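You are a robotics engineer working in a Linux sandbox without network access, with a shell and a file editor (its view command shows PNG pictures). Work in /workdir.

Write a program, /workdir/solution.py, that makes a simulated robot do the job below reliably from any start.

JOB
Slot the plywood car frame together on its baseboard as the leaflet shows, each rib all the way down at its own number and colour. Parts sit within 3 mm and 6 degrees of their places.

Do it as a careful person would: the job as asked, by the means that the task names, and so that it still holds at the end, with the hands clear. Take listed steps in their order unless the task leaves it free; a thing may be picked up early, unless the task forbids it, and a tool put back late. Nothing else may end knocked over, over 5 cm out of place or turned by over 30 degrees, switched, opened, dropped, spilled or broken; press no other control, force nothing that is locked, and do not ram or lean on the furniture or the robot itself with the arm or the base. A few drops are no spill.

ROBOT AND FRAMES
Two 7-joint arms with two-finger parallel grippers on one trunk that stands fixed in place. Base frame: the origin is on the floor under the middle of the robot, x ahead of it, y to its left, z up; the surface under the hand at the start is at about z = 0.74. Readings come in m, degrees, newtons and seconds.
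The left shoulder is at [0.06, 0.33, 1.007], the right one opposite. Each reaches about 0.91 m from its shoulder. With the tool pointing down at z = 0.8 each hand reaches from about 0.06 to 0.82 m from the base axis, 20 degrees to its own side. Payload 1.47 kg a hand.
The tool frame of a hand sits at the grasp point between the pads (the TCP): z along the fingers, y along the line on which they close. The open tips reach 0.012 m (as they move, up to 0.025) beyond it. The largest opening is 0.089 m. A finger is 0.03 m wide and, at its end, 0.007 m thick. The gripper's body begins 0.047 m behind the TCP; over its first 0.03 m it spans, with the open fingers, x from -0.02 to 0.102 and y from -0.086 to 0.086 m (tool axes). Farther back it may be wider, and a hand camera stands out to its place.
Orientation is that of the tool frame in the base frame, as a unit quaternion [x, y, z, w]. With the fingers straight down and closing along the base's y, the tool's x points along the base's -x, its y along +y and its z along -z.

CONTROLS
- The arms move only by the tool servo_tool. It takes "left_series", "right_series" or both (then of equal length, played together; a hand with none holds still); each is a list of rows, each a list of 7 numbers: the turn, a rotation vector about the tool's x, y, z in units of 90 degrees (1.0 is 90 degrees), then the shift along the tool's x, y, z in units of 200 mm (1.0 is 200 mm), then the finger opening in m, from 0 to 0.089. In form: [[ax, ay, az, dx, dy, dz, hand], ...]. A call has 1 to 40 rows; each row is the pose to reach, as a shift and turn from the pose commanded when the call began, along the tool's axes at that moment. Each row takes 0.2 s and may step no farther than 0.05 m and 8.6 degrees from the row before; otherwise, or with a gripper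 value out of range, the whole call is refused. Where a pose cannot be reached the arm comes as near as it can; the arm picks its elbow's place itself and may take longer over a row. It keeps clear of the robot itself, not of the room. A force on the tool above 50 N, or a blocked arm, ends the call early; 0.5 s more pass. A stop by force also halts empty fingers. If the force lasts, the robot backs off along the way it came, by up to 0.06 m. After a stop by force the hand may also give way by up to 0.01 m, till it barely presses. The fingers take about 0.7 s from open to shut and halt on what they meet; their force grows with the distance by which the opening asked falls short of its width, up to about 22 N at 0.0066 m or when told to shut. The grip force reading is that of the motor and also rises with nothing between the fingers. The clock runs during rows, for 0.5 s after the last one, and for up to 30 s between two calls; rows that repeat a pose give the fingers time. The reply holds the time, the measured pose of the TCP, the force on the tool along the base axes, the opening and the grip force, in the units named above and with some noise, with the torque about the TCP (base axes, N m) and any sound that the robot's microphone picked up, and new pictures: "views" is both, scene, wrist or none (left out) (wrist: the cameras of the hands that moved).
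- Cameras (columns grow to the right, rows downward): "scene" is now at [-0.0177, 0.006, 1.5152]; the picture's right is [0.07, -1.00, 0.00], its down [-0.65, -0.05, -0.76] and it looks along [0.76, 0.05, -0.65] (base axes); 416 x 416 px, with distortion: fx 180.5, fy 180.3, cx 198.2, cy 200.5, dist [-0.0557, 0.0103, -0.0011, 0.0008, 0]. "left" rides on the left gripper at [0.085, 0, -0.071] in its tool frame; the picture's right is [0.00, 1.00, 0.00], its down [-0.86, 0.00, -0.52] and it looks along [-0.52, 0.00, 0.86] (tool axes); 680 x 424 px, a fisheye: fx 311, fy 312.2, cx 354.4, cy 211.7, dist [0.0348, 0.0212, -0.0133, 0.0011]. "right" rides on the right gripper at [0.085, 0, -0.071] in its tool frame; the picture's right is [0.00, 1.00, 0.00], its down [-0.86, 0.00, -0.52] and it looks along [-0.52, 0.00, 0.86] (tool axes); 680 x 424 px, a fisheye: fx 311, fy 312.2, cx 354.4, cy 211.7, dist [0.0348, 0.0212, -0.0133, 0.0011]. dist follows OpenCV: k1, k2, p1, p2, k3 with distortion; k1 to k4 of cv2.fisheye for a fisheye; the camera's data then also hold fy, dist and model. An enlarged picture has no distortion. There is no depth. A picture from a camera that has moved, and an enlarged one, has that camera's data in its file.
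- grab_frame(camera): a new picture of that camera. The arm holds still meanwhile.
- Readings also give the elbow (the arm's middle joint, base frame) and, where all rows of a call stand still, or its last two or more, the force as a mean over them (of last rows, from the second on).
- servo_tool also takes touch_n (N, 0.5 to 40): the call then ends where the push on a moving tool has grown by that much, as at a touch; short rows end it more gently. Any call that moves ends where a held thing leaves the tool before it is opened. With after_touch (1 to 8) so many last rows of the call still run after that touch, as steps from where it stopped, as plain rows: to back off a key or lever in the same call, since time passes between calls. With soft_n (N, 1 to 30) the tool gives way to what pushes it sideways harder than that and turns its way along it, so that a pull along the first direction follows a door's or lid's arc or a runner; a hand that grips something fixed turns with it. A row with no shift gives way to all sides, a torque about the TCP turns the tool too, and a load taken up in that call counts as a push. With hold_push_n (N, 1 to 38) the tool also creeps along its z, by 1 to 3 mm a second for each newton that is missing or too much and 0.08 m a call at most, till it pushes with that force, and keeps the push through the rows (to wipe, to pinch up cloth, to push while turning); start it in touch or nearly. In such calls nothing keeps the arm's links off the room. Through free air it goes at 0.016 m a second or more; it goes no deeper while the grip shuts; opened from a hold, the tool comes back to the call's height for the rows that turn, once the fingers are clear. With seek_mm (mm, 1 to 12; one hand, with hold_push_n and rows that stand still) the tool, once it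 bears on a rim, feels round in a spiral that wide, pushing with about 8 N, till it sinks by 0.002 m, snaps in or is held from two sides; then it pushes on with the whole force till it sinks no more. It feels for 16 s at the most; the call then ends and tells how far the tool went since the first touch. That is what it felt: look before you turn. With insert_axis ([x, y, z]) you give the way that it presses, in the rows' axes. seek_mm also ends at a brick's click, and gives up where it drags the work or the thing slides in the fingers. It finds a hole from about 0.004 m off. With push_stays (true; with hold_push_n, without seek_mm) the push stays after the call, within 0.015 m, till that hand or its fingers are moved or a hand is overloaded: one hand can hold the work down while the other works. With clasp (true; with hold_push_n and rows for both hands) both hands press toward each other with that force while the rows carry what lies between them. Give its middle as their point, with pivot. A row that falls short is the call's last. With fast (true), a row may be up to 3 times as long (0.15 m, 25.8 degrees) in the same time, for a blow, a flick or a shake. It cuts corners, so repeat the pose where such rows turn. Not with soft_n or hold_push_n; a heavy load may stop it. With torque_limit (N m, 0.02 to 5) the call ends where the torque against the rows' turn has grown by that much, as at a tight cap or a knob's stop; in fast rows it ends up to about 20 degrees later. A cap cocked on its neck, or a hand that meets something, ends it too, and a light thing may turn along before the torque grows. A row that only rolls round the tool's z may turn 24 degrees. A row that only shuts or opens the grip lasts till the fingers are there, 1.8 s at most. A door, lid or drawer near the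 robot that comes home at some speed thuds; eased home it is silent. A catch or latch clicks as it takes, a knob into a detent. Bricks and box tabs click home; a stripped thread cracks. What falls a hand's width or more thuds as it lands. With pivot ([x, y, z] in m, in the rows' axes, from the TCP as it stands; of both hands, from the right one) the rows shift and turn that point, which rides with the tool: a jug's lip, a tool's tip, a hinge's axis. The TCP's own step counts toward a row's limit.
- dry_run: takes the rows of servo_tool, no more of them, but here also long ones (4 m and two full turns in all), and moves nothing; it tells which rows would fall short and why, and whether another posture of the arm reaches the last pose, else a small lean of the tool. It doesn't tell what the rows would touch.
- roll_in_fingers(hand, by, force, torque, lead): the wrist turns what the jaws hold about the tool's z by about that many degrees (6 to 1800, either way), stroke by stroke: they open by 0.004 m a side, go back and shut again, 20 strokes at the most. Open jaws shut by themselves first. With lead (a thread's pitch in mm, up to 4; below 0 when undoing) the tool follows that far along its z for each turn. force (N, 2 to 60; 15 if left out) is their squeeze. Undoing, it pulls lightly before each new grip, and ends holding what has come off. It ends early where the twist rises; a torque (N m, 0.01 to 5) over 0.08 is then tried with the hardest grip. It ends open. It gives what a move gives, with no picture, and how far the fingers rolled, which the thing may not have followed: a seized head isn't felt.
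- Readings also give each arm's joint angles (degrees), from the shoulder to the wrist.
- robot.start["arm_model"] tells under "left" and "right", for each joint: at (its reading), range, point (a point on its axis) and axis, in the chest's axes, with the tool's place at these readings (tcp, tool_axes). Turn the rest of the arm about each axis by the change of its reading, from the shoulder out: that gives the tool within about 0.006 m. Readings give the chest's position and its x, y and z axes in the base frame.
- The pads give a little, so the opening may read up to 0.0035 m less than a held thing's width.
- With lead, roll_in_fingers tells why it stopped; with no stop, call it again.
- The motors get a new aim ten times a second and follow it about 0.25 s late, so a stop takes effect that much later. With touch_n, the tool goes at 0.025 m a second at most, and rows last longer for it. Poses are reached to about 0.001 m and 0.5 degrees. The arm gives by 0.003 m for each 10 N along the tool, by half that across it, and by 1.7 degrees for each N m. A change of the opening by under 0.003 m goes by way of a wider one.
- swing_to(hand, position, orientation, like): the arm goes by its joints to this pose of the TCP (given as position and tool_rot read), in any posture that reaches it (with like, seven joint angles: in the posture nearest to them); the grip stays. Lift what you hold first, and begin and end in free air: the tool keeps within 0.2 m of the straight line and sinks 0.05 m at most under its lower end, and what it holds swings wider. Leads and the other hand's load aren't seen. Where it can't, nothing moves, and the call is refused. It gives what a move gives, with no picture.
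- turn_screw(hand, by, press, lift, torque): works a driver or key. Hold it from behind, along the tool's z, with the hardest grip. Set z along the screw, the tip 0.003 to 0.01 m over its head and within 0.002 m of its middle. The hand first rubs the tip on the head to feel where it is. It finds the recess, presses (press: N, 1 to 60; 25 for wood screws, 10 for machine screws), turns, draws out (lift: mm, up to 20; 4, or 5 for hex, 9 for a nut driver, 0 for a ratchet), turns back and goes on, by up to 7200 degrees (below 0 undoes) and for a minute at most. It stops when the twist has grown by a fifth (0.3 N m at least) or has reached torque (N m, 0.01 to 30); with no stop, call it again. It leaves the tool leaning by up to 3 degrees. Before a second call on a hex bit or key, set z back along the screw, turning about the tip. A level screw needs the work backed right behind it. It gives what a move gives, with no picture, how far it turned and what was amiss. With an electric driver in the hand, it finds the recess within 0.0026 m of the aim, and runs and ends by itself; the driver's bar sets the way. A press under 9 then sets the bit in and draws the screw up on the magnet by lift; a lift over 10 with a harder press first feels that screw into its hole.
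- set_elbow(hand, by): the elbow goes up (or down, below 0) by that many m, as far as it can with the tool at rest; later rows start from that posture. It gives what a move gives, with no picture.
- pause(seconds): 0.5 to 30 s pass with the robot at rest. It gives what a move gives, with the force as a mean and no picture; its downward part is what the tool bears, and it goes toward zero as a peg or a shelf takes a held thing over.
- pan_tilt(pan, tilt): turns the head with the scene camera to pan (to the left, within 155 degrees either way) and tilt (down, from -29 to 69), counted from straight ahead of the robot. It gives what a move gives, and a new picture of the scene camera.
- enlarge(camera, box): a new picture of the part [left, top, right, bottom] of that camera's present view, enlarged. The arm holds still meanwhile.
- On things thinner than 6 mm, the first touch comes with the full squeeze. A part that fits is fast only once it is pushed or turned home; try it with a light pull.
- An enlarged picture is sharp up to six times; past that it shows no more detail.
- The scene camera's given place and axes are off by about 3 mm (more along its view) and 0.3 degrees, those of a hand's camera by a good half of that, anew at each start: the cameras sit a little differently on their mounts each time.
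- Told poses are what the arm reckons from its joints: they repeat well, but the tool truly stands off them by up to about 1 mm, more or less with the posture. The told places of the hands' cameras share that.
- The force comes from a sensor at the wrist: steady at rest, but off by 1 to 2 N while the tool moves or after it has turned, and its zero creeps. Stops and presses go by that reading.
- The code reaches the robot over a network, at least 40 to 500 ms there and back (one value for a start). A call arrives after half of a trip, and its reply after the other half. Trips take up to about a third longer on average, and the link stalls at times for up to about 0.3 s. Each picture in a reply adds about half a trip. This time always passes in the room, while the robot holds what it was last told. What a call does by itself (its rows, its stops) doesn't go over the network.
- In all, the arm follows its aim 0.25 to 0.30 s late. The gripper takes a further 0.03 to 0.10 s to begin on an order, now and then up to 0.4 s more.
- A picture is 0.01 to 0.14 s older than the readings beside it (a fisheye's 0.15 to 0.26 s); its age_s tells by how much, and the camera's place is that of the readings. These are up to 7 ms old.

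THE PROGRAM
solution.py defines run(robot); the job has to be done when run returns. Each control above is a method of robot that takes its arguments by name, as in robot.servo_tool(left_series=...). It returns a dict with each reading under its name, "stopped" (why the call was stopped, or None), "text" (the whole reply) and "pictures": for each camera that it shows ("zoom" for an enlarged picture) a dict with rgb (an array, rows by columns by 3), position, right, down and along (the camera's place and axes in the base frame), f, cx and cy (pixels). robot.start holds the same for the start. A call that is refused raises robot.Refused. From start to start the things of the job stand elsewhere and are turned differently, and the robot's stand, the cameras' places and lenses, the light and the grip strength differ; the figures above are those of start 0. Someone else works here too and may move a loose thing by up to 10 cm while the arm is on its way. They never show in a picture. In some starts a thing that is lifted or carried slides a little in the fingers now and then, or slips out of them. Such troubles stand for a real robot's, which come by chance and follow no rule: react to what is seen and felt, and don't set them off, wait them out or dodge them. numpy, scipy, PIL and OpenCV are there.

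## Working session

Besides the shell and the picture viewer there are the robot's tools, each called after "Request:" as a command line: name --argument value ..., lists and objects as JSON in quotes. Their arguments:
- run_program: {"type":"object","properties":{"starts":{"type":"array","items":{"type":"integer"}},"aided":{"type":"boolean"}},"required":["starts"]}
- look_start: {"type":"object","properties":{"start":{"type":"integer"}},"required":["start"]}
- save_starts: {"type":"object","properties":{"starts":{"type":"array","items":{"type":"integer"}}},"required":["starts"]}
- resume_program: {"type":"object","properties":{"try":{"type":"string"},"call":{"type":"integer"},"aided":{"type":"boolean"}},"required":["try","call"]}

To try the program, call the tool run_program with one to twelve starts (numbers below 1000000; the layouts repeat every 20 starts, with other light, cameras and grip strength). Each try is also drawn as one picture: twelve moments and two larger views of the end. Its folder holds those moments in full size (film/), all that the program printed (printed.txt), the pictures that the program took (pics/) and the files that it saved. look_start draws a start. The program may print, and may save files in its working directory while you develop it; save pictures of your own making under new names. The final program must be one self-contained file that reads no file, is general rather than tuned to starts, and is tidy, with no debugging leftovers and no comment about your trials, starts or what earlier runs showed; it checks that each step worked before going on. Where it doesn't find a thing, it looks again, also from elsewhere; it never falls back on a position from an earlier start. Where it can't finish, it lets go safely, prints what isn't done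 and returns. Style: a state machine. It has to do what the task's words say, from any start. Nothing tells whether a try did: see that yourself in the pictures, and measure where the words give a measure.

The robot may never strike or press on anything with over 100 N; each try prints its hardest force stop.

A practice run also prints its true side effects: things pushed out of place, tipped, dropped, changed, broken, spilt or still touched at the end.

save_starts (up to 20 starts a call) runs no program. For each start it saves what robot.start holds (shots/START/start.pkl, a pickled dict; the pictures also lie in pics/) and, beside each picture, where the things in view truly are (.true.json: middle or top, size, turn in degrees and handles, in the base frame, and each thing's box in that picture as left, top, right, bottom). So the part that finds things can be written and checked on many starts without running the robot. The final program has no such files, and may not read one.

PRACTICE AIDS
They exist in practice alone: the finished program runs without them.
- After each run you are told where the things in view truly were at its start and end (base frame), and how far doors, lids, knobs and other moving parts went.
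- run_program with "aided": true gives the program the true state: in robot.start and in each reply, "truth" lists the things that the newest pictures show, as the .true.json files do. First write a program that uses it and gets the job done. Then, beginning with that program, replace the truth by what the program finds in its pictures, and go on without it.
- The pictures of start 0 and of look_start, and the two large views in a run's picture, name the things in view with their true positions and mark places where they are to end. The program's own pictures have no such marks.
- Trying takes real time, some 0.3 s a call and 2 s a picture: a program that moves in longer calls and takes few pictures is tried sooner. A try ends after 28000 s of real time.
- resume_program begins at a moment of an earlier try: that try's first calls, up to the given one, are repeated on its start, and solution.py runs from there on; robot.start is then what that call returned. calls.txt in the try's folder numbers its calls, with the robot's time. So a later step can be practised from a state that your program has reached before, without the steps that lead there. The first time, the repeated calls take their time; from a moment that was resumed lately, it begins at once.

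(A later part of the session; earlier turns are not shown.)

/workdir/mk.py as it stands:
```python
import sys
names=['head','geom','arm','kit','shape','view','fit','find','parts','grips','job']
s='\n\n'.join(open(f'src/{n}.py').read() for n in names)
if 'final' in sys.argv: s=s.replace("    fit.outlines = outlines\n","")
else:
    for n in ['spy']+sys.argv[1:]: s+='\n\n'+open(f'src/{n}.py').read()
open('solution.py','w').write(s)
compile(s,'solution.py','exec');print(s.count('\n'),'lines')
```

Request:
run_program --starts '[100,101,102,103,104,105,106,107,108,109,110,111]' --aided false

```text
start 100: the program ran to its end; ended at 512 s after 306 calls; force stops 0; side effects: none; picture: runs/035_start100/film.png
truly, at the start (base frame, m): side profile middle [0.753, 0.295, 0.803], turned -90.0 degrees; side profile middle [0.753, -0.085, 0.803], turned -90.0 degrees; red taped rib middle [0.635, 0.395, 0.775], turned 0.0 degrees; orange taped rib middle [0.635, -0.23, 0.78], turned 0.0 degrees; yellow taped rib middle [0.635, -0.14, 0.784], turned 0.0 degrees; green taped rib middle [0.635, 0.485, 0.796], turned 0.0 degrees; teal taped rib middle [0.635, -0.185, 0.8], turned 0.0 degrees; blue taped rib middle [0.635, 0.35, 0.797], turned 0.0 degrees; purple taped rib middle [0.635, -0.275, 0.789], turned 0.0 degrees; black taped rib middle [0.635, 0.44, 0.784], turned 0.0 degrees; grooved baseboard middle [0.6, 0.105, 0.762], turned -90.0 degrees; frame board middle [0.635, 0.105, 0.752], turned -90.0 degrees
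truly, at the end (base frame, m): side profile middle [0.566, 0.104, 0.815], turned -90.0 degrees; side profile middle [0.634, 0.105, 0.815], turned -90.0 degrees; red taped rib middle [0.6, -0.035, 0.795], turned 0.0 degrees; orange taped rib middle [0.6, 0.004, 0.8], turned 0.0 degrees; yellow taped rib middle [0.6, 0.044, 0.804], turned 0.0 degrees; green taped rib middle [0.6, 0.084, 0.816], turned 0.0 degrees; teal taped rib middle [0.6, 0.124, 0.82], turned 0.0 degrees; blue taped rib middle [0.6, 0.164, 0.817], turned 0.0 degrees; purple taped rib middle [0.6, 0.204, 0.809], turned 0.0 degrees; black taped rib middle [0.6, 0.245, 0.804], turned 0.0 degrees; grooved baseboard middle [0.6, 0.105, 0.762], turned -90.0 degrees; frame board middle [0.635, 0.105, 0.752], turned -90.0 degrees
The first side profile is in its place.
The second side profile is in its place.
The red rib is in its place.
The orange rib is in its place.
The yellow rib is in its place.
The green rib is in its place.
The teal rib is in its place.
The blue rib is in its place.
The purple rib is in its place.
The black rib is in its place.
The frame is complete.

start 101: the program ran to its end; ended at 554 s after 369 calls; force stops 0; side effects: none; picture: runs/035_start101/film.png
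truly, at the start (base frame, m): side profile middle [0.603, 0.345, 0.803], turned -90.0 degrees; side profile middle [0.603, -0.035, 0.803], turned -90.0 degrees; red taped rib middle [0.485, 0.445, 0.775], turned 0.0 degrees; orange taped rib middle [0.485, -0.18, 0.78], turned 0.0 degrees; yellow taped rib middle [0.485, -0.09, 0.784], turned 0.0 degrees; green taped rib middle [0.485, 0.535, 0.796], turned 0.0 degrees; teal taped rib middle [0.485, -0.135, 0.8], turned 0.0 degrees; blue taped rib middle [0.485, 0.4, 0.797], turned 0.0 degrees; purple taped rib middle [0.485, -0.225, 0.789], turned 0.0 degrees; black taped rib middle [0.485, 0.49, 0.784], turned 0.0 degrees; grooved baseboard middle [0.45, 0.155, 0.762], turned -90.0 degrees; frame board middle [0.485, 0.155, 0.752], turned -90.0 degrees; frame leaflet middle [0.774, 0.248, 0.873], turned -91.0 degrees
truly, at the end (base frame, m): side profile middle [0.416, 0.155, 0.815], turned -90.0 degrees; side profile middle [0.483, 0.154, 0.815], turned -90.0 degrees; red taped rib middle [0.449, 0.015, 0.795], turned 0.0 degrees; orange taped rib middle [0.449, 0.055, 0.8], turned 0.0 degrees; yellow taped rib middle [0.449, 0.095, 0.804], turned 0.0 degrees; green taped rib middle [0.449, 0.135, 0.816], turned 0.0 degrees; teal taped rib middle [0.449, 0.175, 0.82], turned 0.0 degrees; blue taped rib middle [0.449, 0.215, 0.817], turned 0.0 degrees; purple taped rib middle [0.45, 0.255, 0.809], turned 0.0 degrees; black taped rib middle [0.45, 0.294, 0.804], turned 0.0 degrees; frame leaflet middle [0.774, 0.248, 0.873], turned -91.0 degrees; grooved baseboard middle [0.45, 0.155, 0.762], turned -90.0 degrees; frame board middle [0.485, 0.155, 0.752], turned -90.0 degrees
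The first side profile is in its place.
The second side profile is in its place.
The red rib is in its place.
The orange rib is in its place.
The yellow rib is in its place.
The green rib is in its place.
The teal rib is in its place.
Trouble: the blue rib did not go into its slots.
The blue rib is in its place.
The purple rib is in its place.
The black rib is in its place.
The frame is complete.

start 102: the program ran to its end; ended at 635 s after 405 calls; force stops 0; side effects: none; picture: runs/035_start102/film.png
truly, at the start (base frame, m): side profile middle [0.703, 0.345, 0.803], turned -90.0 degrees; side profile middle [0.703, -0.035, 0.803], turned -90.0 degrees; red taped rib middle [0.585, 0.445, 0.775], turned 0.0 degrees; orange taped rib middle [0.585, -0.18, 0.78], turned 0.0 degrees; yellow taped rib middle [0.585, -0.09, 0.784], turned 0.0 degrees; green taped rib middle [0.585, 0.535, 0.796], turned 0.0 degrees; teal taped rib middle [0.585, -0.135, 0.8], turned 0.0 degrees; blue taped rib middle [0.585, 0.4, 0.797], turned 0.0 degrees; purple taped rib middle [0.585, -0.225, 0.789], turned 0.0 degrees; black taped rib middle [0.585, 0.49, 0.784], turned 0.0 degrees; grooved baseboard middle [0.55, 0.155, 0.762], turned -90.0 degrees; frame board middle [0.585, 0.155, 0.752], turned -90.0 degrees
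truly, at the end (base frame, m): side profile middle [0.516, 0.156, 0.815], turned -90.0 degrees; side profile middle [0.584, 0.156, 0.815], turned -90.0 degrees; red taped rib middle [0.55, 0.016, 0.795], turned 0.0 degrees; orange taped rib middle [0.55, 0.056, 0.8], turned 0.0 degrees; yellow taped rib middle [0.55, 0.096, 0.804], turned 0.0 degrees; green taped rib middle [0.55, 0.136, 0.816], turned 0.0 degrees; teal taped rib middle [0.55, 0.176, 0.82], turned 0.0 degrees; blue taped rib middle [0.55, 0.216, 0.817], turned 0.0 degrees; purple taped rib middle [0.55, 0.256, 0.809], turned 0.0 degrees; black taped rib middle [0.551, 0.297, 0.804], turned 0.0 degrees; grooved baseboard middle [0.55, 0.156, 0.762], turned -90.0 degrees; frame board middle [0.585, 0.155, 0.752], turned -90.0 degrees
The first side profile is in its place.
The second side profile is in its place.
The red rib is in its place.
The orange rib is in its place.
The yellow rib is in its place.
The green rib is in its place.
The teal rib is in its place.
The blue rib is in its place.
Trouble: the purple rib did not go into its slots.
The purple rib is in its place.
The black rib is in its place.
The frame is complete.

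start 103: the program ran to its end; ended at 489 s after 304 calls; force stops 0; side effects: none; picture: runs/035_start103/film.png
truly, at the start (base frame, m): side profile middle [0.703, 0.195, 0.803], turned -90.0 degrees; side profile middle [0.703, -0.185, 0.803], turned -90.0 degrees; red taped rib middle [0.585, 0.295, 0.775], turned 0.0 degrees; orange taped rib middle [0.585, -0.33, 0.78], turned 0.0 degrees; yellow taped rib middle [0.585, -0.24, 0.784], turned 0.0 degrees; green taped rib middle [0.585, 0.385, 0.796], turned 0.0 degrees; teal taped rib middle [0.585, -0.285, 0.8], turned 0.0 degrees; blue taped rib middle [0.585, 0.25, 0.797], turned 0.0 degrees; purple taped rib middle [0.585, -0.375, 0.789], turned 0.0 degrees; black taped rib middle [0.585, 0.34, 0.784], turned 0.0 degrees; grooved baseboard middle [0.55, 0.005, 0.762], turned -90.0 degrees; frame board middle [0.585, 0.005, 0.752], turned -90.0 degrees
truly, at the end (base frame, m): side profile middle [0.516, 0.005, 0.815], turned -90.0 degrees; side profile middle [0.584, 0.005, 0.815], turned -90.0 degrees; red taped rib middle [0.55, -0.135, 0.795], turned 0.0 degrees; orange taped rib middle [0.549, -0.095, 0.8], turned 0.0 degrees; yellow taped rib middle [0.549, -0.056, 0.804], turned 0.0 degrees; green taped rib middle [0.549, -0.016, 0.816], turned 0.0 degrees; teal taped rib middle [0.549, 0.024, 0.82], turned 0.0 degrees; blue taped rib middle [0.549, 0.064, 0.817], turned 0.0 degrees; purple taped rib middle [0.549, 0.104, 0.809], turned 0.0 degrees; black taped rib middle [0.549, 0.145, 0.804], turned 0.0 degrees; grooved baseboard middle [0.55, 0.005, 0.762], turned -90.0 degrees; frame board middle [0.585, 0.005, 0.752], turned -90.0 degrees
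The first side profile is in its place.
The second side profile is in its place.
The red rib is in its place.
The orange rib is in its place.
The yellow rib is in its place.
The green rib is in its place.
The teal rib is in its place.
The blue rib is in its place.
The purple rib is in its place.
The black rib is in its place.
The frame is complete.

start 104: the program ran to its end; ended at 486 s after 307 calls; force stops 0; side effects: none; picture: runs/035_start104/film.png
truly, at the start (base frame, m): side profile middle [0.753, 0.345, 0.803], turned -90.0 degrees; side profile middle [0.753, -0.035, 0.803], turned -90.0 degrees; red taped rib middle [0.635, 0.445, 0.775], turned 0.0 degrees; orange taped rib middle [0.635, -0.18, 0.78], turned 0.0 degrees; yellow taped rib middle [0.635, -0.09, 0.784], turned 0.0 degrees; green taped rib middle [0.635, 0.535, 0.796], turned 0.0 degrees; teal taped rib middle [0.635, -0.135, 0.8], turned 0.0 degrees; blue taped rib middle [0.635, 0.4, 0.797], turned 0.0 degrees; purple taped rib middle [0.635, -0.225, 0.789], turned 0.0 degrees; black taped rib middle [0.635, 0.49, 0.784], turned 0.0 degrees; grooved baseboard middle [0.6, 0.155, 0.762], turned -90.0 degrees; frame board middle [0.635, 0.155, 0.752], turned -90.0 degrees
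truly, at the end (base frame, m): side profile middle [0.566, 0.155, 0.815], turned -90.0 degrees; side profile middle [0.634, 0.155, 0.815], turned -90.0 degrees; red taped rib middle [0.599, 0.015, 0.795], turned 0.0 degrees; orange taped rib middle [0.599, 0.055, 0.8], turned 0.0 degrees; yellow taped rib middle [0.599, 0.095, 0.804], turned 0.0 degrees; green taped rib middle [0.599, 0.135, 0.816], turned 0.0 degrees; teal taped rib middle [0.599, 0.175, 0.82], turned 0.0 degrees; blue taped rib middle [0.599, 0.215, 0.817], turned 0.0 degrees; purple taped rib middle [0.6, 0.255, 0.809], turned 0.0 degrees; black taped rib middle [0.599, 0.295, 0.804], turned 0.0 degrees; grooved baseboard middle [0.6, 0.155, 0.762], turned -90.0 degrees; frame board middle [0.635, 0.155, 0.752], turned -90.0 degrees
The first side profile is in its place.
The second side profile is in its place.
The red rib is in its place.
The orange rib is in its place.
The yellow rib is in its place.
The green rib is in its place.
The teal rib is in its place.
The blue rib is in its place.
The purple rib is in its place.
The black rib is in its place.
The frame is complete.

start 105: the program ran to its end; ended at 489 s after 326 calls; force stops 0; side effects: none; picture: runs/035_start105/film.png
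truly, at the start (base frame, m): side profile middle [0.753, 0.245, 0.803], turned -90.0 degrees; side profile middle [0.753, -0.135, 0.803], turned -90.0 degrees; red taped rib middle [0.635, 0.345, 0.775], turned 0.0 degrees; orange taped rib middle [0.635, -0.28, 0.78], turned 0.0 degrees; yellow taped rib middle [0.635, -0.19, 0.784], turned 0.0 degrees; green taped rib middle [0.635, 0.435, 0.796], turned 0.0 degrees; teal taped rib middle [0.635, -0.235, 0.8], turned 0.0 degrees; blue taped rib middle [0.635, 0.3, 0.797], turned 0.0 degrees; purple taped rib middle [0.635, -0.325, 0.789], turned 0.0 degrees; black taped rib middle [0.635, 0.39, 0.784], turned 0.0 degrees; grooved baseboard middle [0.6, 0.055, 0.762], turned -90.0 degrees; frame board middle [0.635, 0.055, 0.752], turned -90.0 degrees
truly, at the end (base frame, m): side profile middle [0.566, 0.055, 0.815], turned -90.0 degrees; side profile middle [0.634, 0.055, 0.815], turned -90.0 degrees; red taped rib middle [0.6, -0.085, 0.795], turned 0.0 degrees; orange taped rib middle [0.6, -0.045, 0.8], turned 0.0 degrees; yellow taped rib middle [0.6, -0.005, 0.804], turned 0.0 degrees; green taped rib middle [0.6, 0.035, 0.816], turned 0.0 degrees; teal taped rib middle [0.6, 0.075, 0.82], turned 0.0 degrees; blue taped rib middle [0.6, 0.115, 0.817], turned 0.0 degrees; purple taped rib middle [0.6, 0.155, 0.809], turned 0.0 degrees; black taped rib middle [0.601, 0.195, 0.804], turned 0.0 degrees; grooved baseboard middle [0.6, 0.055, 0.762], turned -90.0 degrees; frame board middle [0.635, 0.055, 0.752], turned -90.0 degrees
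The first side profile is in its place.
The second side profile is in its place.
The red rib is in its place.
The orange rib is in its place.
The yellow rib is in its place.
The green rib is in its place.
The teal rib is in its place.
Trouble: the blue rib did not go into its slots.
The blue rib is in its place.
The purple rib is in its place.
The black rib is in its place.
The frame is complete.

start 106: the program ran to its end; ended at 600 s after 358 calls; force stops 0; side effects: none; picture: runs/035_start106/film.png
truly, at the start (base frame, m): side profile middle [0.703, 0.195, 0.803], turned -90.0 degrees; side profile middle [0.703, -0.185, 0.803], turned -90.0 degrees; red taped rib middle [0.585, 0.295, 0.775], turned 0.0 degrees; orange taped rib middle [0.585, -0.33, 0.78], turned 0.0 degrees; yellow taped rib middle [0.585, -0.24, 0.784], turned 0.0 degrees; green taped rib middle [0.585, 0.385, 0.796], turned 0.0 degrees; teal taped rib middle [0.585, -0.285, 0.8], turned 0.0 degrees; blue taped rib middle [0.585, 0.25, 0.797], turned 0.0 degrees; purple taped rib middle [0.585, -0.375, 0.789], turned 0.0 degrees; black taped rib middle [0.585, 0.34, 0.784], turned 0.0 degrees; grooved baseboard middle [0.55, 0.005, 0.762], turned -90.0 degrees; frame board middle [0.585, 0.005, 0.752], turned -90.0 degrees
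truly, at the end (base frame, m): side profile middle [0.516, 0.006, 0.815], turned -90.0 degrees; side profile middle [0.584, 0.006, 0.815], turned -90.0 degrees; red taped rib middle [0.549, -0.135, 0.795], turned 0.0 degrees; orange taped rib middle [0.549, -0.095, 0.8], turned 0.0 degrees; yellow taped rib middle [0.549, -0.055, 0.804], turned 0.0 degrees; green taped rib middle [0.549, -0.014, 0.816], turned 0.0 degrees; teal taped rib middle [0.549, 0.026, 0.82], turned 0.0 degrees; blue taped rib middle [0.55, 0.066, 0.817], turned 0.0 degrees; purple taped rib middle [0.549, 0.106, 0.809], turned 0.0 degrees; black taped rib middle [0.55, 0.146, 0.804], turned 0.0 degrees; grooved baseboard middle [0.55, 0.005, 0.762], turned -90.0 degrees; frame board middle [0.585, 0.005, 0.752], turned -90.0 degrees
The first side profile is in its place.
The second side profile is in its place.
The red rib is in its place.
Trouble: the right arm was stopped on its way.
The orange rib is in its place.
The yellow rib is in its place.
The green rib is in its place.
The teal rib is in its place.
The blue rib is in its place.
The purple rib is in its place.
The black rib is in its place.
The frame is complete.

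start 107: the program ran to its end; ended at 462 s after 307 calls; force stops 0; side effects: none; picture: runs/035_start107/film.png
truly, at the start (base frame, m): side profile middle [0.753, 0.295, 0.803], turned -90.0 degrees; side profile middle [0.753, -0.085, 0.803], turned -90.0 degrees; red taped rib middle [0.635, 0.395, 0.775], turned 0.0 degrees; orange taped rib middle [0.635, -0.23, 0.78], turned 0.0 degrees; yellow taped rib middle [0.635, -0.14, 0.784], turned 0.0 degrees; green taped rib middle [0.635, 0.485, 0.796], turned 0.0 degrees; teal taped rib middle [0.635, -0.185, 0.8], turned 0.0 degrees; blue taped rib middle [0.635, 0.35, 0.797], turned 0.0 degrees; purple taped rib middle [0.635, -0.275, 0.789], turned 0.0 degrees; black taped rib middle [0.635, 0.44, 0.784], turned 0.0 degrees; grooved baseboard middle [0.6, 0.105, 0.762], turned -90.0 degrees; frame board middle [0.635, 0.105, 0.752], turned -90.0 degrees
truly, at the end (base frame, m): side profile middle [0.566, 0.105, 0.815], turned -90.0 degrees; side profile middle [0.634, 0.105, 0.815], turned -90.0 degrees; red taped rib middle [0.6, -0.035, 0.795], turned 0.0 degrees; orange taped rib middle [0.6, 0.005, 0.8], turned 0.0 degrees; yellow taped rib middle [0.6, 0.045, 0.804], turned 0.0 degrees; green taped rib middle [0.6, 0.085, 0.816], turned 0.0 degrees; teal taped rib middle [0.6, 0.125, 0.82], turned 0.0 degrees; blue taped rib middle [0.6, 0.165, 0.817], turned 0.0 degrees; purple taped rib middle [0.6, 0.205, 0.809], turned 0.0 degrees; black taped rib middle [0.599, 0.244, 0.804], turned 0.0 degrees; grooved baseboard middle [0.6, 0.105, 0.762], turned -90.0 degrees; frame board middle [0.635, 0.105, 0.752], turned -90.0 degrees
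The first side profile is in its place.
The second side profile is in its place.
The red rib is in its place.
The orange rib is in its place.
The yellow rib is in its place.
The green rib is in its place.
The teal rib is in its place.
The blue rib is in its place.
The purple rib is in its place.
The black rib is in its place.
The frame is complete.

start 108: the program ran to its end; ended at 513 s after 308 calls; force stops 0; side effects: none; picture: runs/035_start108/film.png
truly, at the start (base frame, m): side profile middle [0.603, 0.245, 0.803], turned -90.0 degrees; side profile middle [0.603, -0.135, 0.803], turned -90.0 degrees; red taped rib middle [0.485, 0.345, 0.775], turned 0.0 degrees; orange taped rib middle [0.485, -0.28, 0.78], turned 0.0 degrees; yellow taped rib middle [0.485, -0.19, 0.784], turned 0.0 degrees; green taped rib middle [0.485, 0.435, 0.796], turned 0.0 degrees; teal taped rib middle [0.485, -0.235, 0.8], turned 0.0 degrees; blue taped rib middle [0.485, 0.3, 0.797], turned 0.0 degrees; purple taped rib middle [0.485, -0.325, 0.789], turned 0.0 degrees; black taped rib middle [0.485, 0.39, 0.784], turned 0.0 degrees; grooved baseboard middle [0.45, 0.055, 0.762], turned -90.0 degrees; frame board middle [0.485, 0.055, 0.752], turned -90.0 degrees
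truly, at the end (base frame, m): side profile middle [0.416, 0.055, 0.815], turned -90.0 degrees; side profile middle [0.484, 0.056, 0.815], turned -90.0 degrees; red taped rib middle [0.451, -0.085, 0.795], turned 0.0 degrees; orange taped rib middle [0.45, -0.045, 0.8], turned 0.0 degrees; yellow taped rib middle [0.45, -0.004, 0.804], turned 0.0 degrees; green taped rib middle [0.45, 0.036, 0.816], turned 0.0 degrees; teal taped rib middle [0.45, 0.076, 0.82], turned 0.0 degrees; blue taped rib middle [0.45, 0.116, 0.817], turned 0.0 degrees; purple taped rib middle [0.45, 0.156, 0.809], turned 0.0 degrees; black taped rib middle [0.449, 0.195, 0.804], turned 0.0 degrees; grooved baseboard middle [0.45, 0.055, 0.762], turned -90.0 degrees; frame board middle [0.485, 0.055, 0.752], turned -90.0 degrees
The first side profile is in its place.
The second side profile is in its place.
The red rib is in its place.
The orange rib is in its place.
The yellow rib is in its place.
The green rib is in its place.
The teal rib is in its place.
The blue rib is in its place.
The purple rib is in its place.
The black rib is in its place.
The frame is complete.

start 109: the program ran to its end; ended at 670 s after 403 calls; force stops 0; side effects: none; picture: runs/035_start109/film.png
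truly, at the start (base frame, m): side profile middle [0.653, 0.245, 0.803], turned -90.0 degrees; side profile middle [0.653, -0.135, 0.803], turned -90.0 degrees; red taped rib middle [0.535, 0.345, 0.775], turned 0.0 degrees; orange taped rib middle [0.535, -0.28, 0.78], turned 0.0 degrees; yellow taped rib middle [0.535, -0.19, 0.784], turned 0.0 degrees; green taped rib middle [0.535, 0.435, 0.796], turned 0.0 degrees; teal taped rib middle [0.535, -0.235, 0.8], turned 0.0 degrees; blue taped rib middle [0.535, 0.3, 0.797], turned 0.0 degrees; purple taped rib middle [0.535, -0.325, 0.789], turned 0.0 degrees; black taped rib middle [0.535, 0.39, 0.784], turned 0.0 degrees; grooved baseboard middle [0.5, 0.055, 0.762], turned -90.0 degrees; frame board middle [0.535, 0.055, 0.752], turned -90.0 degrees
truly, at the end (base frame, m): side profile middle [0.466, 0.055, 0.815], turned -90.0 degrees; side profile middle [0.534, 0.055, 0.815], turned -90.0 degrees; red taped rib middle [0.501, -0.085, 0.795], turned 0.0 degrees; orange taped rib middle [0.501, -0.045, 0.8], turned 0.0 degrees; yellow taped rib middle [0.501, -0.005, 0.804], turned 0.0 degrees; green taped rib middle [0.501, 0.035, 0.816], turned 0.0 degrees; teal taped rib middle [0.501, 0.075, 0.82], turned 0.0 degrees; blue taped rib middle [0.501, 0.115, 0.817], turned 0.0 degrees; purple taped rib middle [0.501, 0.155, 0.809], turned 0.0 degrees; black taped rib middle [0.5, 0.195, 0.804], turned -1.0 degrees; grooved baseboard middle [0.5, 0.055, 0.762], turned -90.0 degrees; frame board middle [0.535, 0.055, 0.752], turned -90.0 degrees; frame leaflet middle [0.814, 0.119, 0.873], turned -93.0 degrees
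The first side profile is in its place.
The second side profile is in its place.
The red rib is in its place.
The orange rib is in its place.
Trouble: the right arm was stopped on its way.
The yellow rib is in its place.
The green rib is in its place.
The teal rib is in its place.
Trouble: the left arm was stopped on its way.
The blue rib is in its place.
The purple rib is in its place.
Trouble: the left arm was stopped on its way.
The black rib is in its place.
The frame is complete.

start 110: the program ran to its end; ended at 455 s after 299 calls; force stops 0; side effects: none; picture: runs/035_start110/film.png
truly, at the start (base frame, m): side profile middle [0.703, 0.145, 0.803], turned -90.0 degrees; side profile middle [0.703, -0.235, 0.803], turned -90.0 degrees; red taped rib middle [0.585, 0.245, 0.775], turned 0.0 degrees; orange taped rib middle [0.585, -0.38, 0.78], turned 0.0 degrees; yellow taped rib middle [0.585, -0.29, 0.784], turned 0.0 degrees; green taped rib middle [0.585, 0.335, 0.796], turned 0.0 degrees; teal taped rib middle [0.585, -0.335, 0.8], turned 0.0 degrees; blue taped rib middle [0.585, 0.2, 0.797], turned 0.0 degrees; purple taped rib middle [0.585, -0.425, 0.789], turned 0.0 degrees; black taped rib middle [0.585, 0.29, 0.784], turned 0.0 degrees; grooved baseboard middle [0.55, -0.045, 0.762], turned -90.0 degrees; frame board middle [0.585, -0.045, 0.752], turned -90.0 degrees
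truly, at the end (base frame, m): side profile middle [0.516, -0.045, 0.815], turned -90.0 degrees; side profile middle [0.584, -0.045, 0.815], turned -90.0 degrees; red taped rib middle [0.551, -0.185, 0.795], turned 0.0 degrees; orange taped rib middle [0.551, -0.145, 0.8], turned 0.0 degrees; yellow taped rib middle [0.551, -0.105, 0.804], turned 0.0 degrees; green taped rib middle [0.55, -0.065, 0.816], turned 0.0 degrees; teal taped rib middle [0.55, -0.026, 0.82], turned 0.0 degrees; blue taped rib middle [0.551, 0.015, 0.817], turned 0.0 degrees; purple taped rib middle [0.55, 0.054, 0.809], turned 0.0 degrees; black taped rib middle [0.551, 0.095, 0.804], turned 0.0 degrees; grooved baseboard middle [0.55, -0.045, 0.762], turned -90.0 degrees; frame board middle [0.585, -0.045, 0.752], turned -90.0 degrees
The first side profile is in its place.
The second side profile is in its place.
The red rib is in its place.
The orange rib is in its place.
The yellow rib is in its place.
The green rib is in its place.
The teal rib is in its place.
The blue rib is in its place.
The purple rib is in its place.
The black rib is in its place.
The frame is complete.

start 111: the program ran to its end; ended at 658 s after 420 calls; force stops 0; side effects: none; picture: runs/035_start111/film.png
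truly, at the start (base frame, m): side profile middle [0.703, 0.195, 0.803], turned -90.0 degrees; side profile middle [0.703, -0.185, 0.803], turned -90.0 degrees; red taped rib middle [0.585, 0.295, 0.775], turned 0.0 degrees; orange taped rib middle [0.585, -0.33, 0.78], turned 0.0 degrees; yellow taped rib middle [0.585, -0.24, 0.784], turned 0.0 degrees; green taped rib middle [0.585, 0.385, 0.796], turned 0.0 degrees; teal taped rib middle [0.585, -0.285, 0.8], turned 0.0 degrees; blue taped rib middle [0.585, 0.25, 0.797], turned 0.0 degrees; purple taped rib middle [0.585, -0.375, 0.789], turned 0.0 degrees; black taped rib middle [0.585, 0.34, 0.784], turned 0.0 degrees; grooved baseboard middle [0.55, 0.005, 0.762], turned -90.0 degrees; frame board middle [0.585, 0.005, 0.752], turned -90.0 degrees
truly, at the end (base frame, m): side profile middle [0.516, 0.005, 0.815], turned -90.0 degrees; side profile middle [0.585, 0.005, 0.815], turned -90.0 degrees; red taped rib middle [0.551, -0.135, 0.795], turned 0.0 degrees; orange taped rib middle [0.551, -0.095, 0.8], turned 0.0 degrees; yellow taped rib middle [0.551, -0.055, 0.804], turned 0.0 degrees; green taped rib middle [0.551, -0.015, 0.816], turned 0.0 degrees; teal taped rib middle [0.551, 0.025, 0.82], turned 0.0 degrees; blue taped rib middle [0.551, 0.065, 0.817], turned 0.0 degrees; purple taped rib middle [0.551, 0.105, 0.809], turned 0.0 degrees; black taped rib middle [0.55, 0.145, 0.804], turned 0.0 degrees; grooved baseboard middle [0.55, 0.005, 0.762], turned -90.0 degrees; frame board middle [0.585, 0.005, 0.752], turned -90.0 degrees
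The first side profile is in its place.
Trouble: the right arm was stopped on its way.
The second side profile is in its place.
The red rib is in its place.
The orange rib is in its place.
The yellow rib is in its place.
The green rib is in its place.
The teal rib is in its place.
The blue rib is in its place.
Trouble: the purple rib did not go into its slots.
The purple rib is in its place.
The black rib is in its place.
The frame is complete.
```

```bash
cd /workdir && cp -r src src_035 && cp solution.py solution_035.py && ls runs/035_start101 && head -c 1500 runs/035_start101/calls.txt; echo; for s in 106 109 111; do echo == $s; grep -n -i "stop\|left the\|leaves\|slip" runs/035_start$s/calls.txt | grep -v "touch" | cut -c1-260 | head -8; done
```

```text
calls.txt
film
film.png
pics
printed.txt
solution.py
1 4.4 s swing_to
2 5.2 s servo_tool
3 9.4 s swing_to
4 10.2 s servo_tool
5 13.6 s swing_to
6 14.5 s servo_tool
7 15.6 s pause
8 15.8 s grab_frame
9 18.2 s servo_tool
10 19.3 s pause
11 19.4 s grab_frame
12 22.9 s swing_to
13 23.8 s servo_tool
14 24.9 s pause
15 25.1 s grab_frame
16 27.0 s servo_tool
17 28.1 s pause
18 28.3 s grab_frame
19 30.2 s servo_tool
20 33.9 s swing_to
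21 34.8 s servo_tool
22 35.9 s pause
23 36.0 s grab_frame
24 38.4 s servo_tool
25 39.5 s pause
26 39.7 s grab_frame
27 43.3 s swing_to
28 44.1 s servo_tool
29 45.3 s pause
30 45.4 s grab_frame
31 47.4 s servo_tool
32 48.5 s pause
33 48.7 s grab_frame
34 50.6 s servo_tool
35 79.3 s enlarge
36 82.0 s swing_to
37 83.2 s servo_tool
38 84.4 s pause
39 84.5 s grab_frame
40 85.8 s servo_tool
41 87.0 s pause
42 87.1 s grab_frame
43 91.1 s servo_tool
44 92.2 s servo_tool
45 95.5 s servo_tool
46 97.9 s servo_tool
47 99.1 s pause
48 99.2 s grab_frame
49 99.4 s enlarge
50 102.3 s servo_tool
51 103.5 s pause
52 103.6 s grab_frame
53 103.8 s enlarge
54 104.9 s servo_tool
55 108.2 s servo_tool
56 109.3 s servo_tool
57 110.7 s servo_tool
58 112.0 s servo_tool
59 113.1 s pause
60 113.3 s grab_frame
61 113.5 s enlarge
62 115.0 s servo_tool
63 117.5 s swing_to
64 119.2 s servo_tool
65 121.5 s swing_to
66 122.8 s servo_tool
67 123.9 s pause
68 124.0 s grab_frame
69 125.4 s servo_tool
70 126.5 s pause
71 126.7 s grab_frame
72 130.6 s servo_tool
73 131.7 s servo_tool
74 134.9 s servo_tool
75 137.2 s servo_tool
76 138.3 s pause
== 106
== 109
== 111
```

View /workdir/runs/035_start109/film.png

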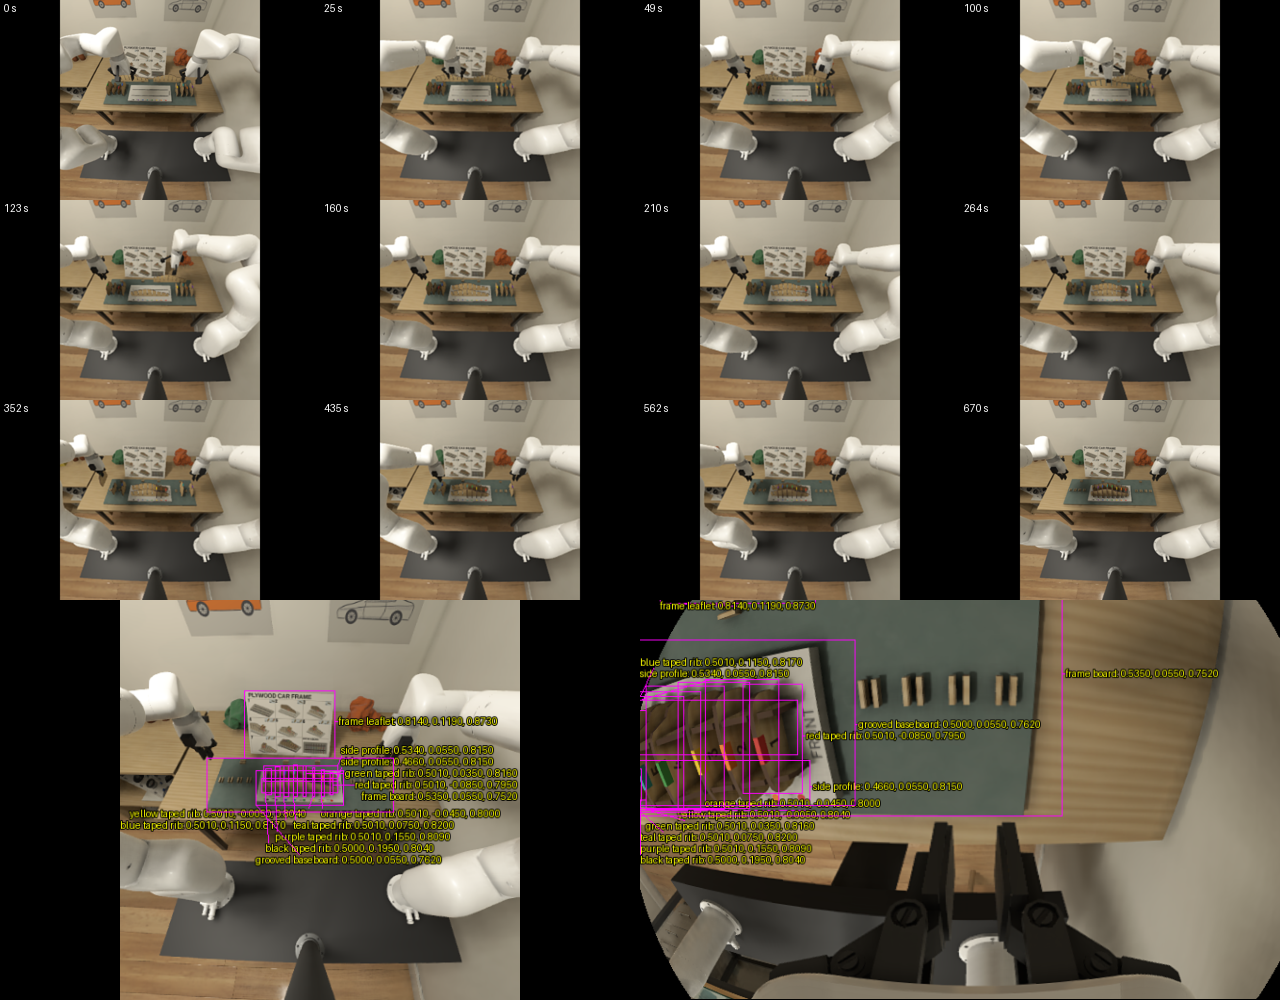

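```bash
cd /workdir && grep -h "STOP" runs/029_start*/dev.txt | cut -c1-150 | sort | awk '{$2="";$3="";print}' | sort | uniq -c; python mk.py; cat sm.py
```

```text
      1 STOP   row 1 (left hand): the force on the tool passed its limit a
      3 STOP   row 1 (left hand): the held thing left the tool; the comman
      1 STOP   row 1 (right hand): the held thing left the tool; the comma
      1 STOP   row 11 (right hand): the held thing left the tool; the comm
      1 STOP   row 3 (right hand): the held thing left the tool; the comma
      1 STOP   row 7 (left hand): the held thing left the tool; the comman
2001 lines
"""short summary of dev.txt: only the parts that needed more than a plain re-grasp. run starts..."""
import sys,re
for s in sys.argv[2:]:
    L=open(f'runs/{sys.argv[1]}_start{s}/dev.txt').read().split('\n');blocks=[];b=[]
    for l in L:
        if l.startswith('   ') and not l.startswith(('   ST','   SH','   RE')) or 'survey>' in l: continue
        b.append(l)
        if l.startswith('SKIP') or re.search(r'verify>(locate|finish)',l) and 'in its place' in b[-2]: blocks.append(b);b=[]
    blocks.append(b);plain=0;print('=====',s)
    for b in blocks:
        t='\n'.join(b);g=t.count('grasp>lift')+t.count('grasp>EXC')
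        if g<=2 and not re.search('RELAY|shove|SKIP|STOP|sc=[1-9]',t) and t.count('Trouble')<=1 and b is not blocks[-1]: plain+='DROPPED' in t;continue
        k=max([0]+[i+1 for i,l in enumerate(b) if 'DROPPED' in l][:1]);out=[]
        for l in b[k:]:
            if re.search('recover>search|release>verify|carry>align|lift>carry|^The|insert>release|^$|locate>grasp|>EXC',l) and 'grasp>EXC' not in l: continue
            l=re.sub(r' sh\[[^]]*\]','',l);l=re.sub(r' (board|prof)\[.*','',l);l=re.sub(r'^(\d+)-\d+ \d+s',r'\1',l);l=l.replace('Trouble: the','!');out.append(l[:105])
        N=int(__import__('os').environ.get('N',14));print('\n'.join(out[:N])+(f'\n  ...{len(out)-N}: '+out[-1] if len(out)>N else '')+'\n-')
    print('plain',plain)
```

Request:
run_program --starts '[101,102,105,106,109,111]' --aided true

```text
start 101: the program ran to its end; ended at 471 s after 307 calls; force stops 0; side effects: none; picture: runs/036_start101/film.png
truly, at the start (base frame, m): side profile middle [0.603, 0.345, 0.803], turned -90.0 degrees; side profile middle [0.603, -0.035, 0.803], turned -90.0 degrees; red taped rib middle [0.485, 0.445, 0.775], turned 0.0 degrees; orange taped rib middle [0.485, -0.18, 0.78], turned 0.0 degrees; yellow taped rib middle [0.485, -0.09, 0.784], turned 0.0 degrees; green taped rib middle [0.485, 0.535, 0.796], turned 0.0 degrees; teal taped rib middle [0.485, -0.135, 0.8], turned 0.0 degrees; blue taped rib middle [0.485, 0.4, 0.797], turned 0.0 degrees; purple taped rib middle [0.485, -0.225, 0.789], turned 0.0 degrees; black taped rib middle [0.485, 0.49, 0.784], turned 0.0 degrees; grooved baseboard middle [0.45, 0.155, 0.762], turned -90.0 degrees; frame board middle [0.485, 0.155, 0.752], turned -90.0 degrees; frame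 leaflet middle [0.774, 0.248, 0.873], turned -91.0 degrees
truly, at the end (base frame, m): side profile middle [0.416, 0.155, 0.815], turned -90.0 degrees; side profile middle [0.484, 0.155, 0.815], turned -90.0 degrees; red taped rib middle [0.45, 0.015, 0.795], turned 0.0 degrees; orange taped rib middle [0.45, 0.055, 0.8], turned 0.0 degrees; yellow taped rib middle [0.45, 0.096, 0.804], turned 0.0 degrees; green taped rib middle [0.45, 0.135, 0.816], turned 0.0 degrees; teal taped rib middle [0.45, 0.175, 0.82], turned 0.0 degrees; blue taped rib middle [0.449, 0.215, 0.817], turned 0.0 degrees; purple taped rib middle [0.45, 0.256, 0.809], turned 0.0 degrees; black taped rib middle [0.449, 0.295, 0.804], turned 0.0 degrees; frame leaflet middle [0.774, 0.248, 0.873], turned -91.0 degrees; grooved baseboard middle [0.45, 0.155, 0.762], turned -90.0 degrees; frame board middle [0.485, 0.155, 0.752], turned -90.0 degrees
The frame is complete.

start 102: the program ran to its end; ended at 626 s after 399 calls; force stops 0; side effects: none; picture: runs/036_start102/film.png
truly, at the start (base frame, m): side profile middle [0.703, 0.345, 0.803], turned -90.0 degrees; side profile middle [0.703, -0.035, 0.803], turned -90.0 degrees; red taped rib middle [0.585, 0.445, 0.775], turned 0.0 degrees; orange taped rib middle [0.585, -0.18, 0.78], turned 0.0 degrees; yellow taped rib middle [0.585, -0.09, 0.784], turned 0.0 degrees; green taped rib middle [0.585, 0.535, 0.796], turned 0.0 degrees; teal taped rib middle [0.585, -0.135, 0.8], turned 0.0 degrees; blue taped rib middle [0.585, 0.4, 0.797], turned 0.0 degrees; purple taped rib middle [0.585, -0.225, 0.789], turned 0.0 degrees; black taped rib middle [0.585, 0.49, 0.784], turned 0.0 degrees; grooved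 baseboard middle [0.55, 0.155, 0.762], turned -90.0 degrees; frame board middle [0.585, 0.155, 0.752], turned -90.0 degrees
truly, at the end (base frame, m): side profile middle [0.516, 0.156, 0.815], turned -90.0 degrees; side profile middle [0.584, 0.156, 0.815], turned -90.0 degrees; red taped rib middle [0.55, 0.016, 0.795], turned 0.0 degrees; orange taped rib middle [0.55, 0.056, 0.8], turned 0.0 degrees; yellow taped rib middle [0.55, 0.096, 0.804], turned 0.0 degrees; green taped rib middle [0.55, 0.136, 0.816], turned 0.0 degrees; teal taped rib middle [0.55, 0.176, 0.82], turned 0.0 degrees; blue taped rib middle [0.55, 0.216, 0.817], turned 0.0 degrees; purple taped rib middle [0.55, 0.256, 0.809], turned 0.0 degrees; black taped rib middle [0.549, 0.296, 0.804], turned 0.0 degrees; grooved baseboard middle [0.55, 0.156, 0.762], turned -90.0 degrees; frame board middle [0.585, 0.155, 0.752], turned -90.0 degrees
Trouble: the purple rib did not go into its slots.
The frame is complete.

start 105: the program ran to its end; ended at 456 s after 306 calls; force stops 0; side effects: none; picture: runs/036_start105/film.png
truly, at the start (base frame, m): side profile middle [0.753, 0.245, 0.803], turned -90.0 degrees; side profile middle [0.753, -0.135, 0.803], turned -90.0 degrees; red taped rib middle [0.635, 0.345, 0.775], turned 0.0 degrees; orange taped rib middle [0.635, -0.28, 0.78], turned 0.0 degrees; yellow taped rib middle [0.635, -0.19, 0.784], turned 0.0 degrees; green taped rib middle [0.635, 0.435, 0.796], turned 0.0 degrees; teal taped rib middle [0.635, -0.235, 0.8], turned 0.0 degrees; blue taped rib middle [0.635, 0.3, 0.797], turned 0.0 degrees; purple taped rib middle [0.635, -0.325, 0.789], turned 0.0 degrees; black taped rib middle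 [0.635, 0.39, 0.784], turned 0.0 degrees; grooved baseboard middle [0.6, 0.055, 0.762], turned -90.0 degrees; frame board middle [0.635, 0.055, 0.752], turned -90.0 degrees
truly, at the end (base frame, m): side profile middle [0.566, 0.055, 0.815], turned -90.0 degrees; side profile middle [0.634, 0.055, 0.815], turned -90.0 degrees; red taped rib middle [0.6, -0.085, 0.795], turned 0.0 degrees; orange taped rib middle [0.6, -0.045, 0.8], turned 0.0 degrees; yellow taped rib middle [0.6, -0.005, 0.804], turned 0.0 degrees; green taped rib middle [0.6, 0.035, 0.816], turned 0.0 degrees; teal taped rib middle [0.6, 0.075, 0.82], turned 0.0 degrees; blue taped rib middle [0.6, 0.116, 0.817], turned 0.0 degrees; purple taped rib middle [0.599, 0.156, 0.809], turned 0.0 degrees; black taped rib middle [0.599, 0.195, 0.804], turned 0.0 degrees; grooved baseboard middle [0.6, 0.055, 0.762], turned -90.0 degrees; frame board middle [0.635, 0.055, 0.752], turned -90.0 degrees
The frame is complete.

start 106: the program ran to its end; ended at 649 s after 412 calls; force stops 0; side effects: none; picture: runs/036_start106/film.png
truly, at the start (base frame, m): side profile middle [0.703, 0.195, 0.803], turned -90.0 degrees; side profile middle [0.703, -0.185, 0.803], turned -90.0 degrees; red taped rib middle [0.585, 0.295, 0.775], turned 0.0 degrees; orange taped rib middle [0.585, -0.33, 0.78], turned 0.0 degrees; yellow taped rib middle [0.585, -0.24, 0.784], turned 0.0 degrees; green taped rib middle [0.585, 0.385, 0.796], turned 0.0 degrees; teal taped rib middle [0.585, -0.285, 0.8], turned 0.0 degrees; blue taped rib middle [0.585, 0.25, 0.797], turned 0.0 degrees; purple taped rib middle [0.585, -0.375, 0.789], turned 0.0 degrees; black taped rib middle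 [0.585, 0.34, 0.784], turned 0.0 degrees; grooved baseboard middle [0.55, 0.005, 0.762], turned -90.0 degrees; frame board middle [0.585, 0.005, 0.752], turned -90.0 degrees
truly, at the end (base frame, m): side profile middle [0.516, 0.005, 0.815], turned -90.0 degrees; side profile middle [0.584, 0.005, 0.815], turned -90.0 degrees; red taped rib middle [0.551, -0.135, 0.795], turned 0.0 degrees; orange taped rib middle [0.551, -0.095, 0.8], turned 0.0 degrees; yellow taped rib middle [0.551, -0.055, 0.804], turned 0.0 degrees; green taped rib middle [0.551, -0.015, 0.816], turned 0.0 degrees; teal taped rib middle [0.551, 0.025, 0.82], turned 0.0 degrees; blue taped rib middle [0.551, 0.064, 0.817], turned 0.0 degrees; purple taped rib middle [0.551, 0.104, 0.809], turned 0.0 degrees; black taped rib middle [0.551, 0.145, 0.804], turned 0.0 degrees; grooved baseboard middle [0.55, 0.005, 0.762], turned -90.0 degrees; frame board middle [0.585, 0.005, 0.752], turned -90.0 degrees
Trouble: the orange rib did not go into its slots.
   STOP 220 338.6 row 13 (right hand): the held thing left the tool; the comm
Trouble: the right arm was stopped on its way.
The frame is complete.

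start 109: the program ran to its end; ended at 541 s after 338 calls; force stops 0; side effects: none; picture: runs/036_start109/film.png
truly, at the start (base frame, m): side profile middle [0.653, 0.245, 0.803], turned -90.0 degrees; side profile middle [0.653, -0.135, 0.803], turned -90.0 degrees; red taped rib middle [0.535, 0.345, 0.775], turned 0.0 degrees; orange taped rib middle [0.535, -0.28, 0.78], turned 0.0 degrees; yellow taped rib middle [0.535, -0.19, 0.784], turned 0.0 degrees; green taped rib middle [0.535, 0.435, 0.796], turned 0.0 degrees; teal taped rib middle [0.535, -0.235, 0.8], turned 0.0 degrees; blue taped rib middle [0.535, 0.3, 0.797], turned 0.0 degrees; purple taped rib middle [0.535, -0.325, 0.789], turned 0.0 degrees; black taped rib middle [0.535, 0.39, 0.784], turned 0.0 degrees; grooved baseboard middle [0.5, 0.055, 0.762], turned -90.0 degrees; frame board middle [0.535, 0.055, 0.752], turned -90.0 degrees
truly, at the end (base frame, m): side profile middle [0.466, 0.055, 0.815], turned -90.0 degrees; side profile middle [0.534, 0.055, 0.815], turned -90.0 degrees; red taped rib middle [0.5, -0.085, 0.795], turned 0.0 degrees; orange taped rib middle [0.5, -0.045, 0.8], turned 0.0 degrees; yellow taped rib middle [0.5, -0.005, 0.804], turned 0.0 degrees; green taped rib middle [0.5, 0.035, 0.816], turned 0.0 degrees; teal taped rib middle [0.5, 0.075, 0.82], turned 0.0 degrees; blue taped rib middle [0.5, 0.115, 0.817], turned 0.0 degrees; purple taped rib middle [0.5, 0.155, 0.809], turned 0.0 degrees; black taped rib middle [0.501, 0.194, 0.804], turned 0.0 degrees; grooved baseboard middle [0.5, 0.055, 0.762], turned -90.0 degrees; frame board middle [0.535, 0.055, 0.752], turned -90.0 degrees; frame leaflet middle [0.814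, 0.119, 0.873], turned -93.0 degrees
   STOP 160 252.6 row 3 (right hand): the held thing left the tool; the comma
Trouble: the right arm was stopped on its way.
The frame is complete.

start 111: the program ran to its end; ended at 292 s after 163 calls; force stops 0; side effects: none; picture: runs/036_start111/film.png
truly, at the start (base frame, m): side profile middle [0.703, 0.195, 0.803], turned -90.0 degrees; side profile middle [0.703, -0.185, 0.803], turned -90.0 degrees; red taped rib middle [0.585, 0.295, 0.775], turned 0.0 degrees; orange taped rib middle [0.585, -0.33, 0.78], turned 0.0 degrees; yellow taped rib middle [0.585, -0.24, 0.784], turned 0.0 degrees; green taped rib middle [0.585, 0.385, 0.796], turned 0.0 degrees; teal taped rib middle [0.585, -0.285, 0.8], turned 0.0 degrees; blue taped rib middle [0.585, 0.25, 0.797], turned 0.0 degrees; purple taped rib middle [0.585, -0.375, 0.789], turned 0.0 degrees; black taped rib middle [0.585, 0.34, 0.784], turned 0.0 degrees; grooved baseboard middle [0.55, 0.005, 0.762], turned -90.0 degrees; frame board middle [0.585, 0.005, 0.752], turned -90.0 degrees
truly, at the end (base frame, m): side profile middle [0.516, 0.005, 0.815], turned -90.0 degrees; side profile middle [0.584, 0.005, 0.815], turned -90.0 degrees; red taped rib middle [0.565, 0.223, 0.762], turned -1.0 degrees; orange taped rib middle [0.585, -0.33, 0.78], turned 0.0 degrees; yellow taped rib middle [0.585, -0.24, 0.784], turned 0.0 degrees; green taped rib middle [0.585, 0.385, 0.796], turned 0.0 degrees; teal taped rib middle [0.585, -0.285, 0.8], turned 0.0 degrees; blue taped rib middle [0.585, 0.25, 0.797], turned 0.0 degrees; purple taped rib middle [0.585, -0.375, 0.789], turned 0.0 degrees; black taped rib middle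 [0.585, 0.34, 0.784], turned 0.0 degrees; grooved baseboard middle [0.55, 0.005, 0.762], turned -90.0 degrees; frame board middle [0.585, 0.005, 0.752], turned -90.0 degrees
   STOP 146 240.9 row 10 (left hand): the held thing left the tool; the comma
Trouble: the left arm was stopped on its way.
Not finished, because no hand can get at the red rib. Not in place: red rib, orange rib, yellow rib, green rib, teal rib, blue rib, purple rib, black rib.
```

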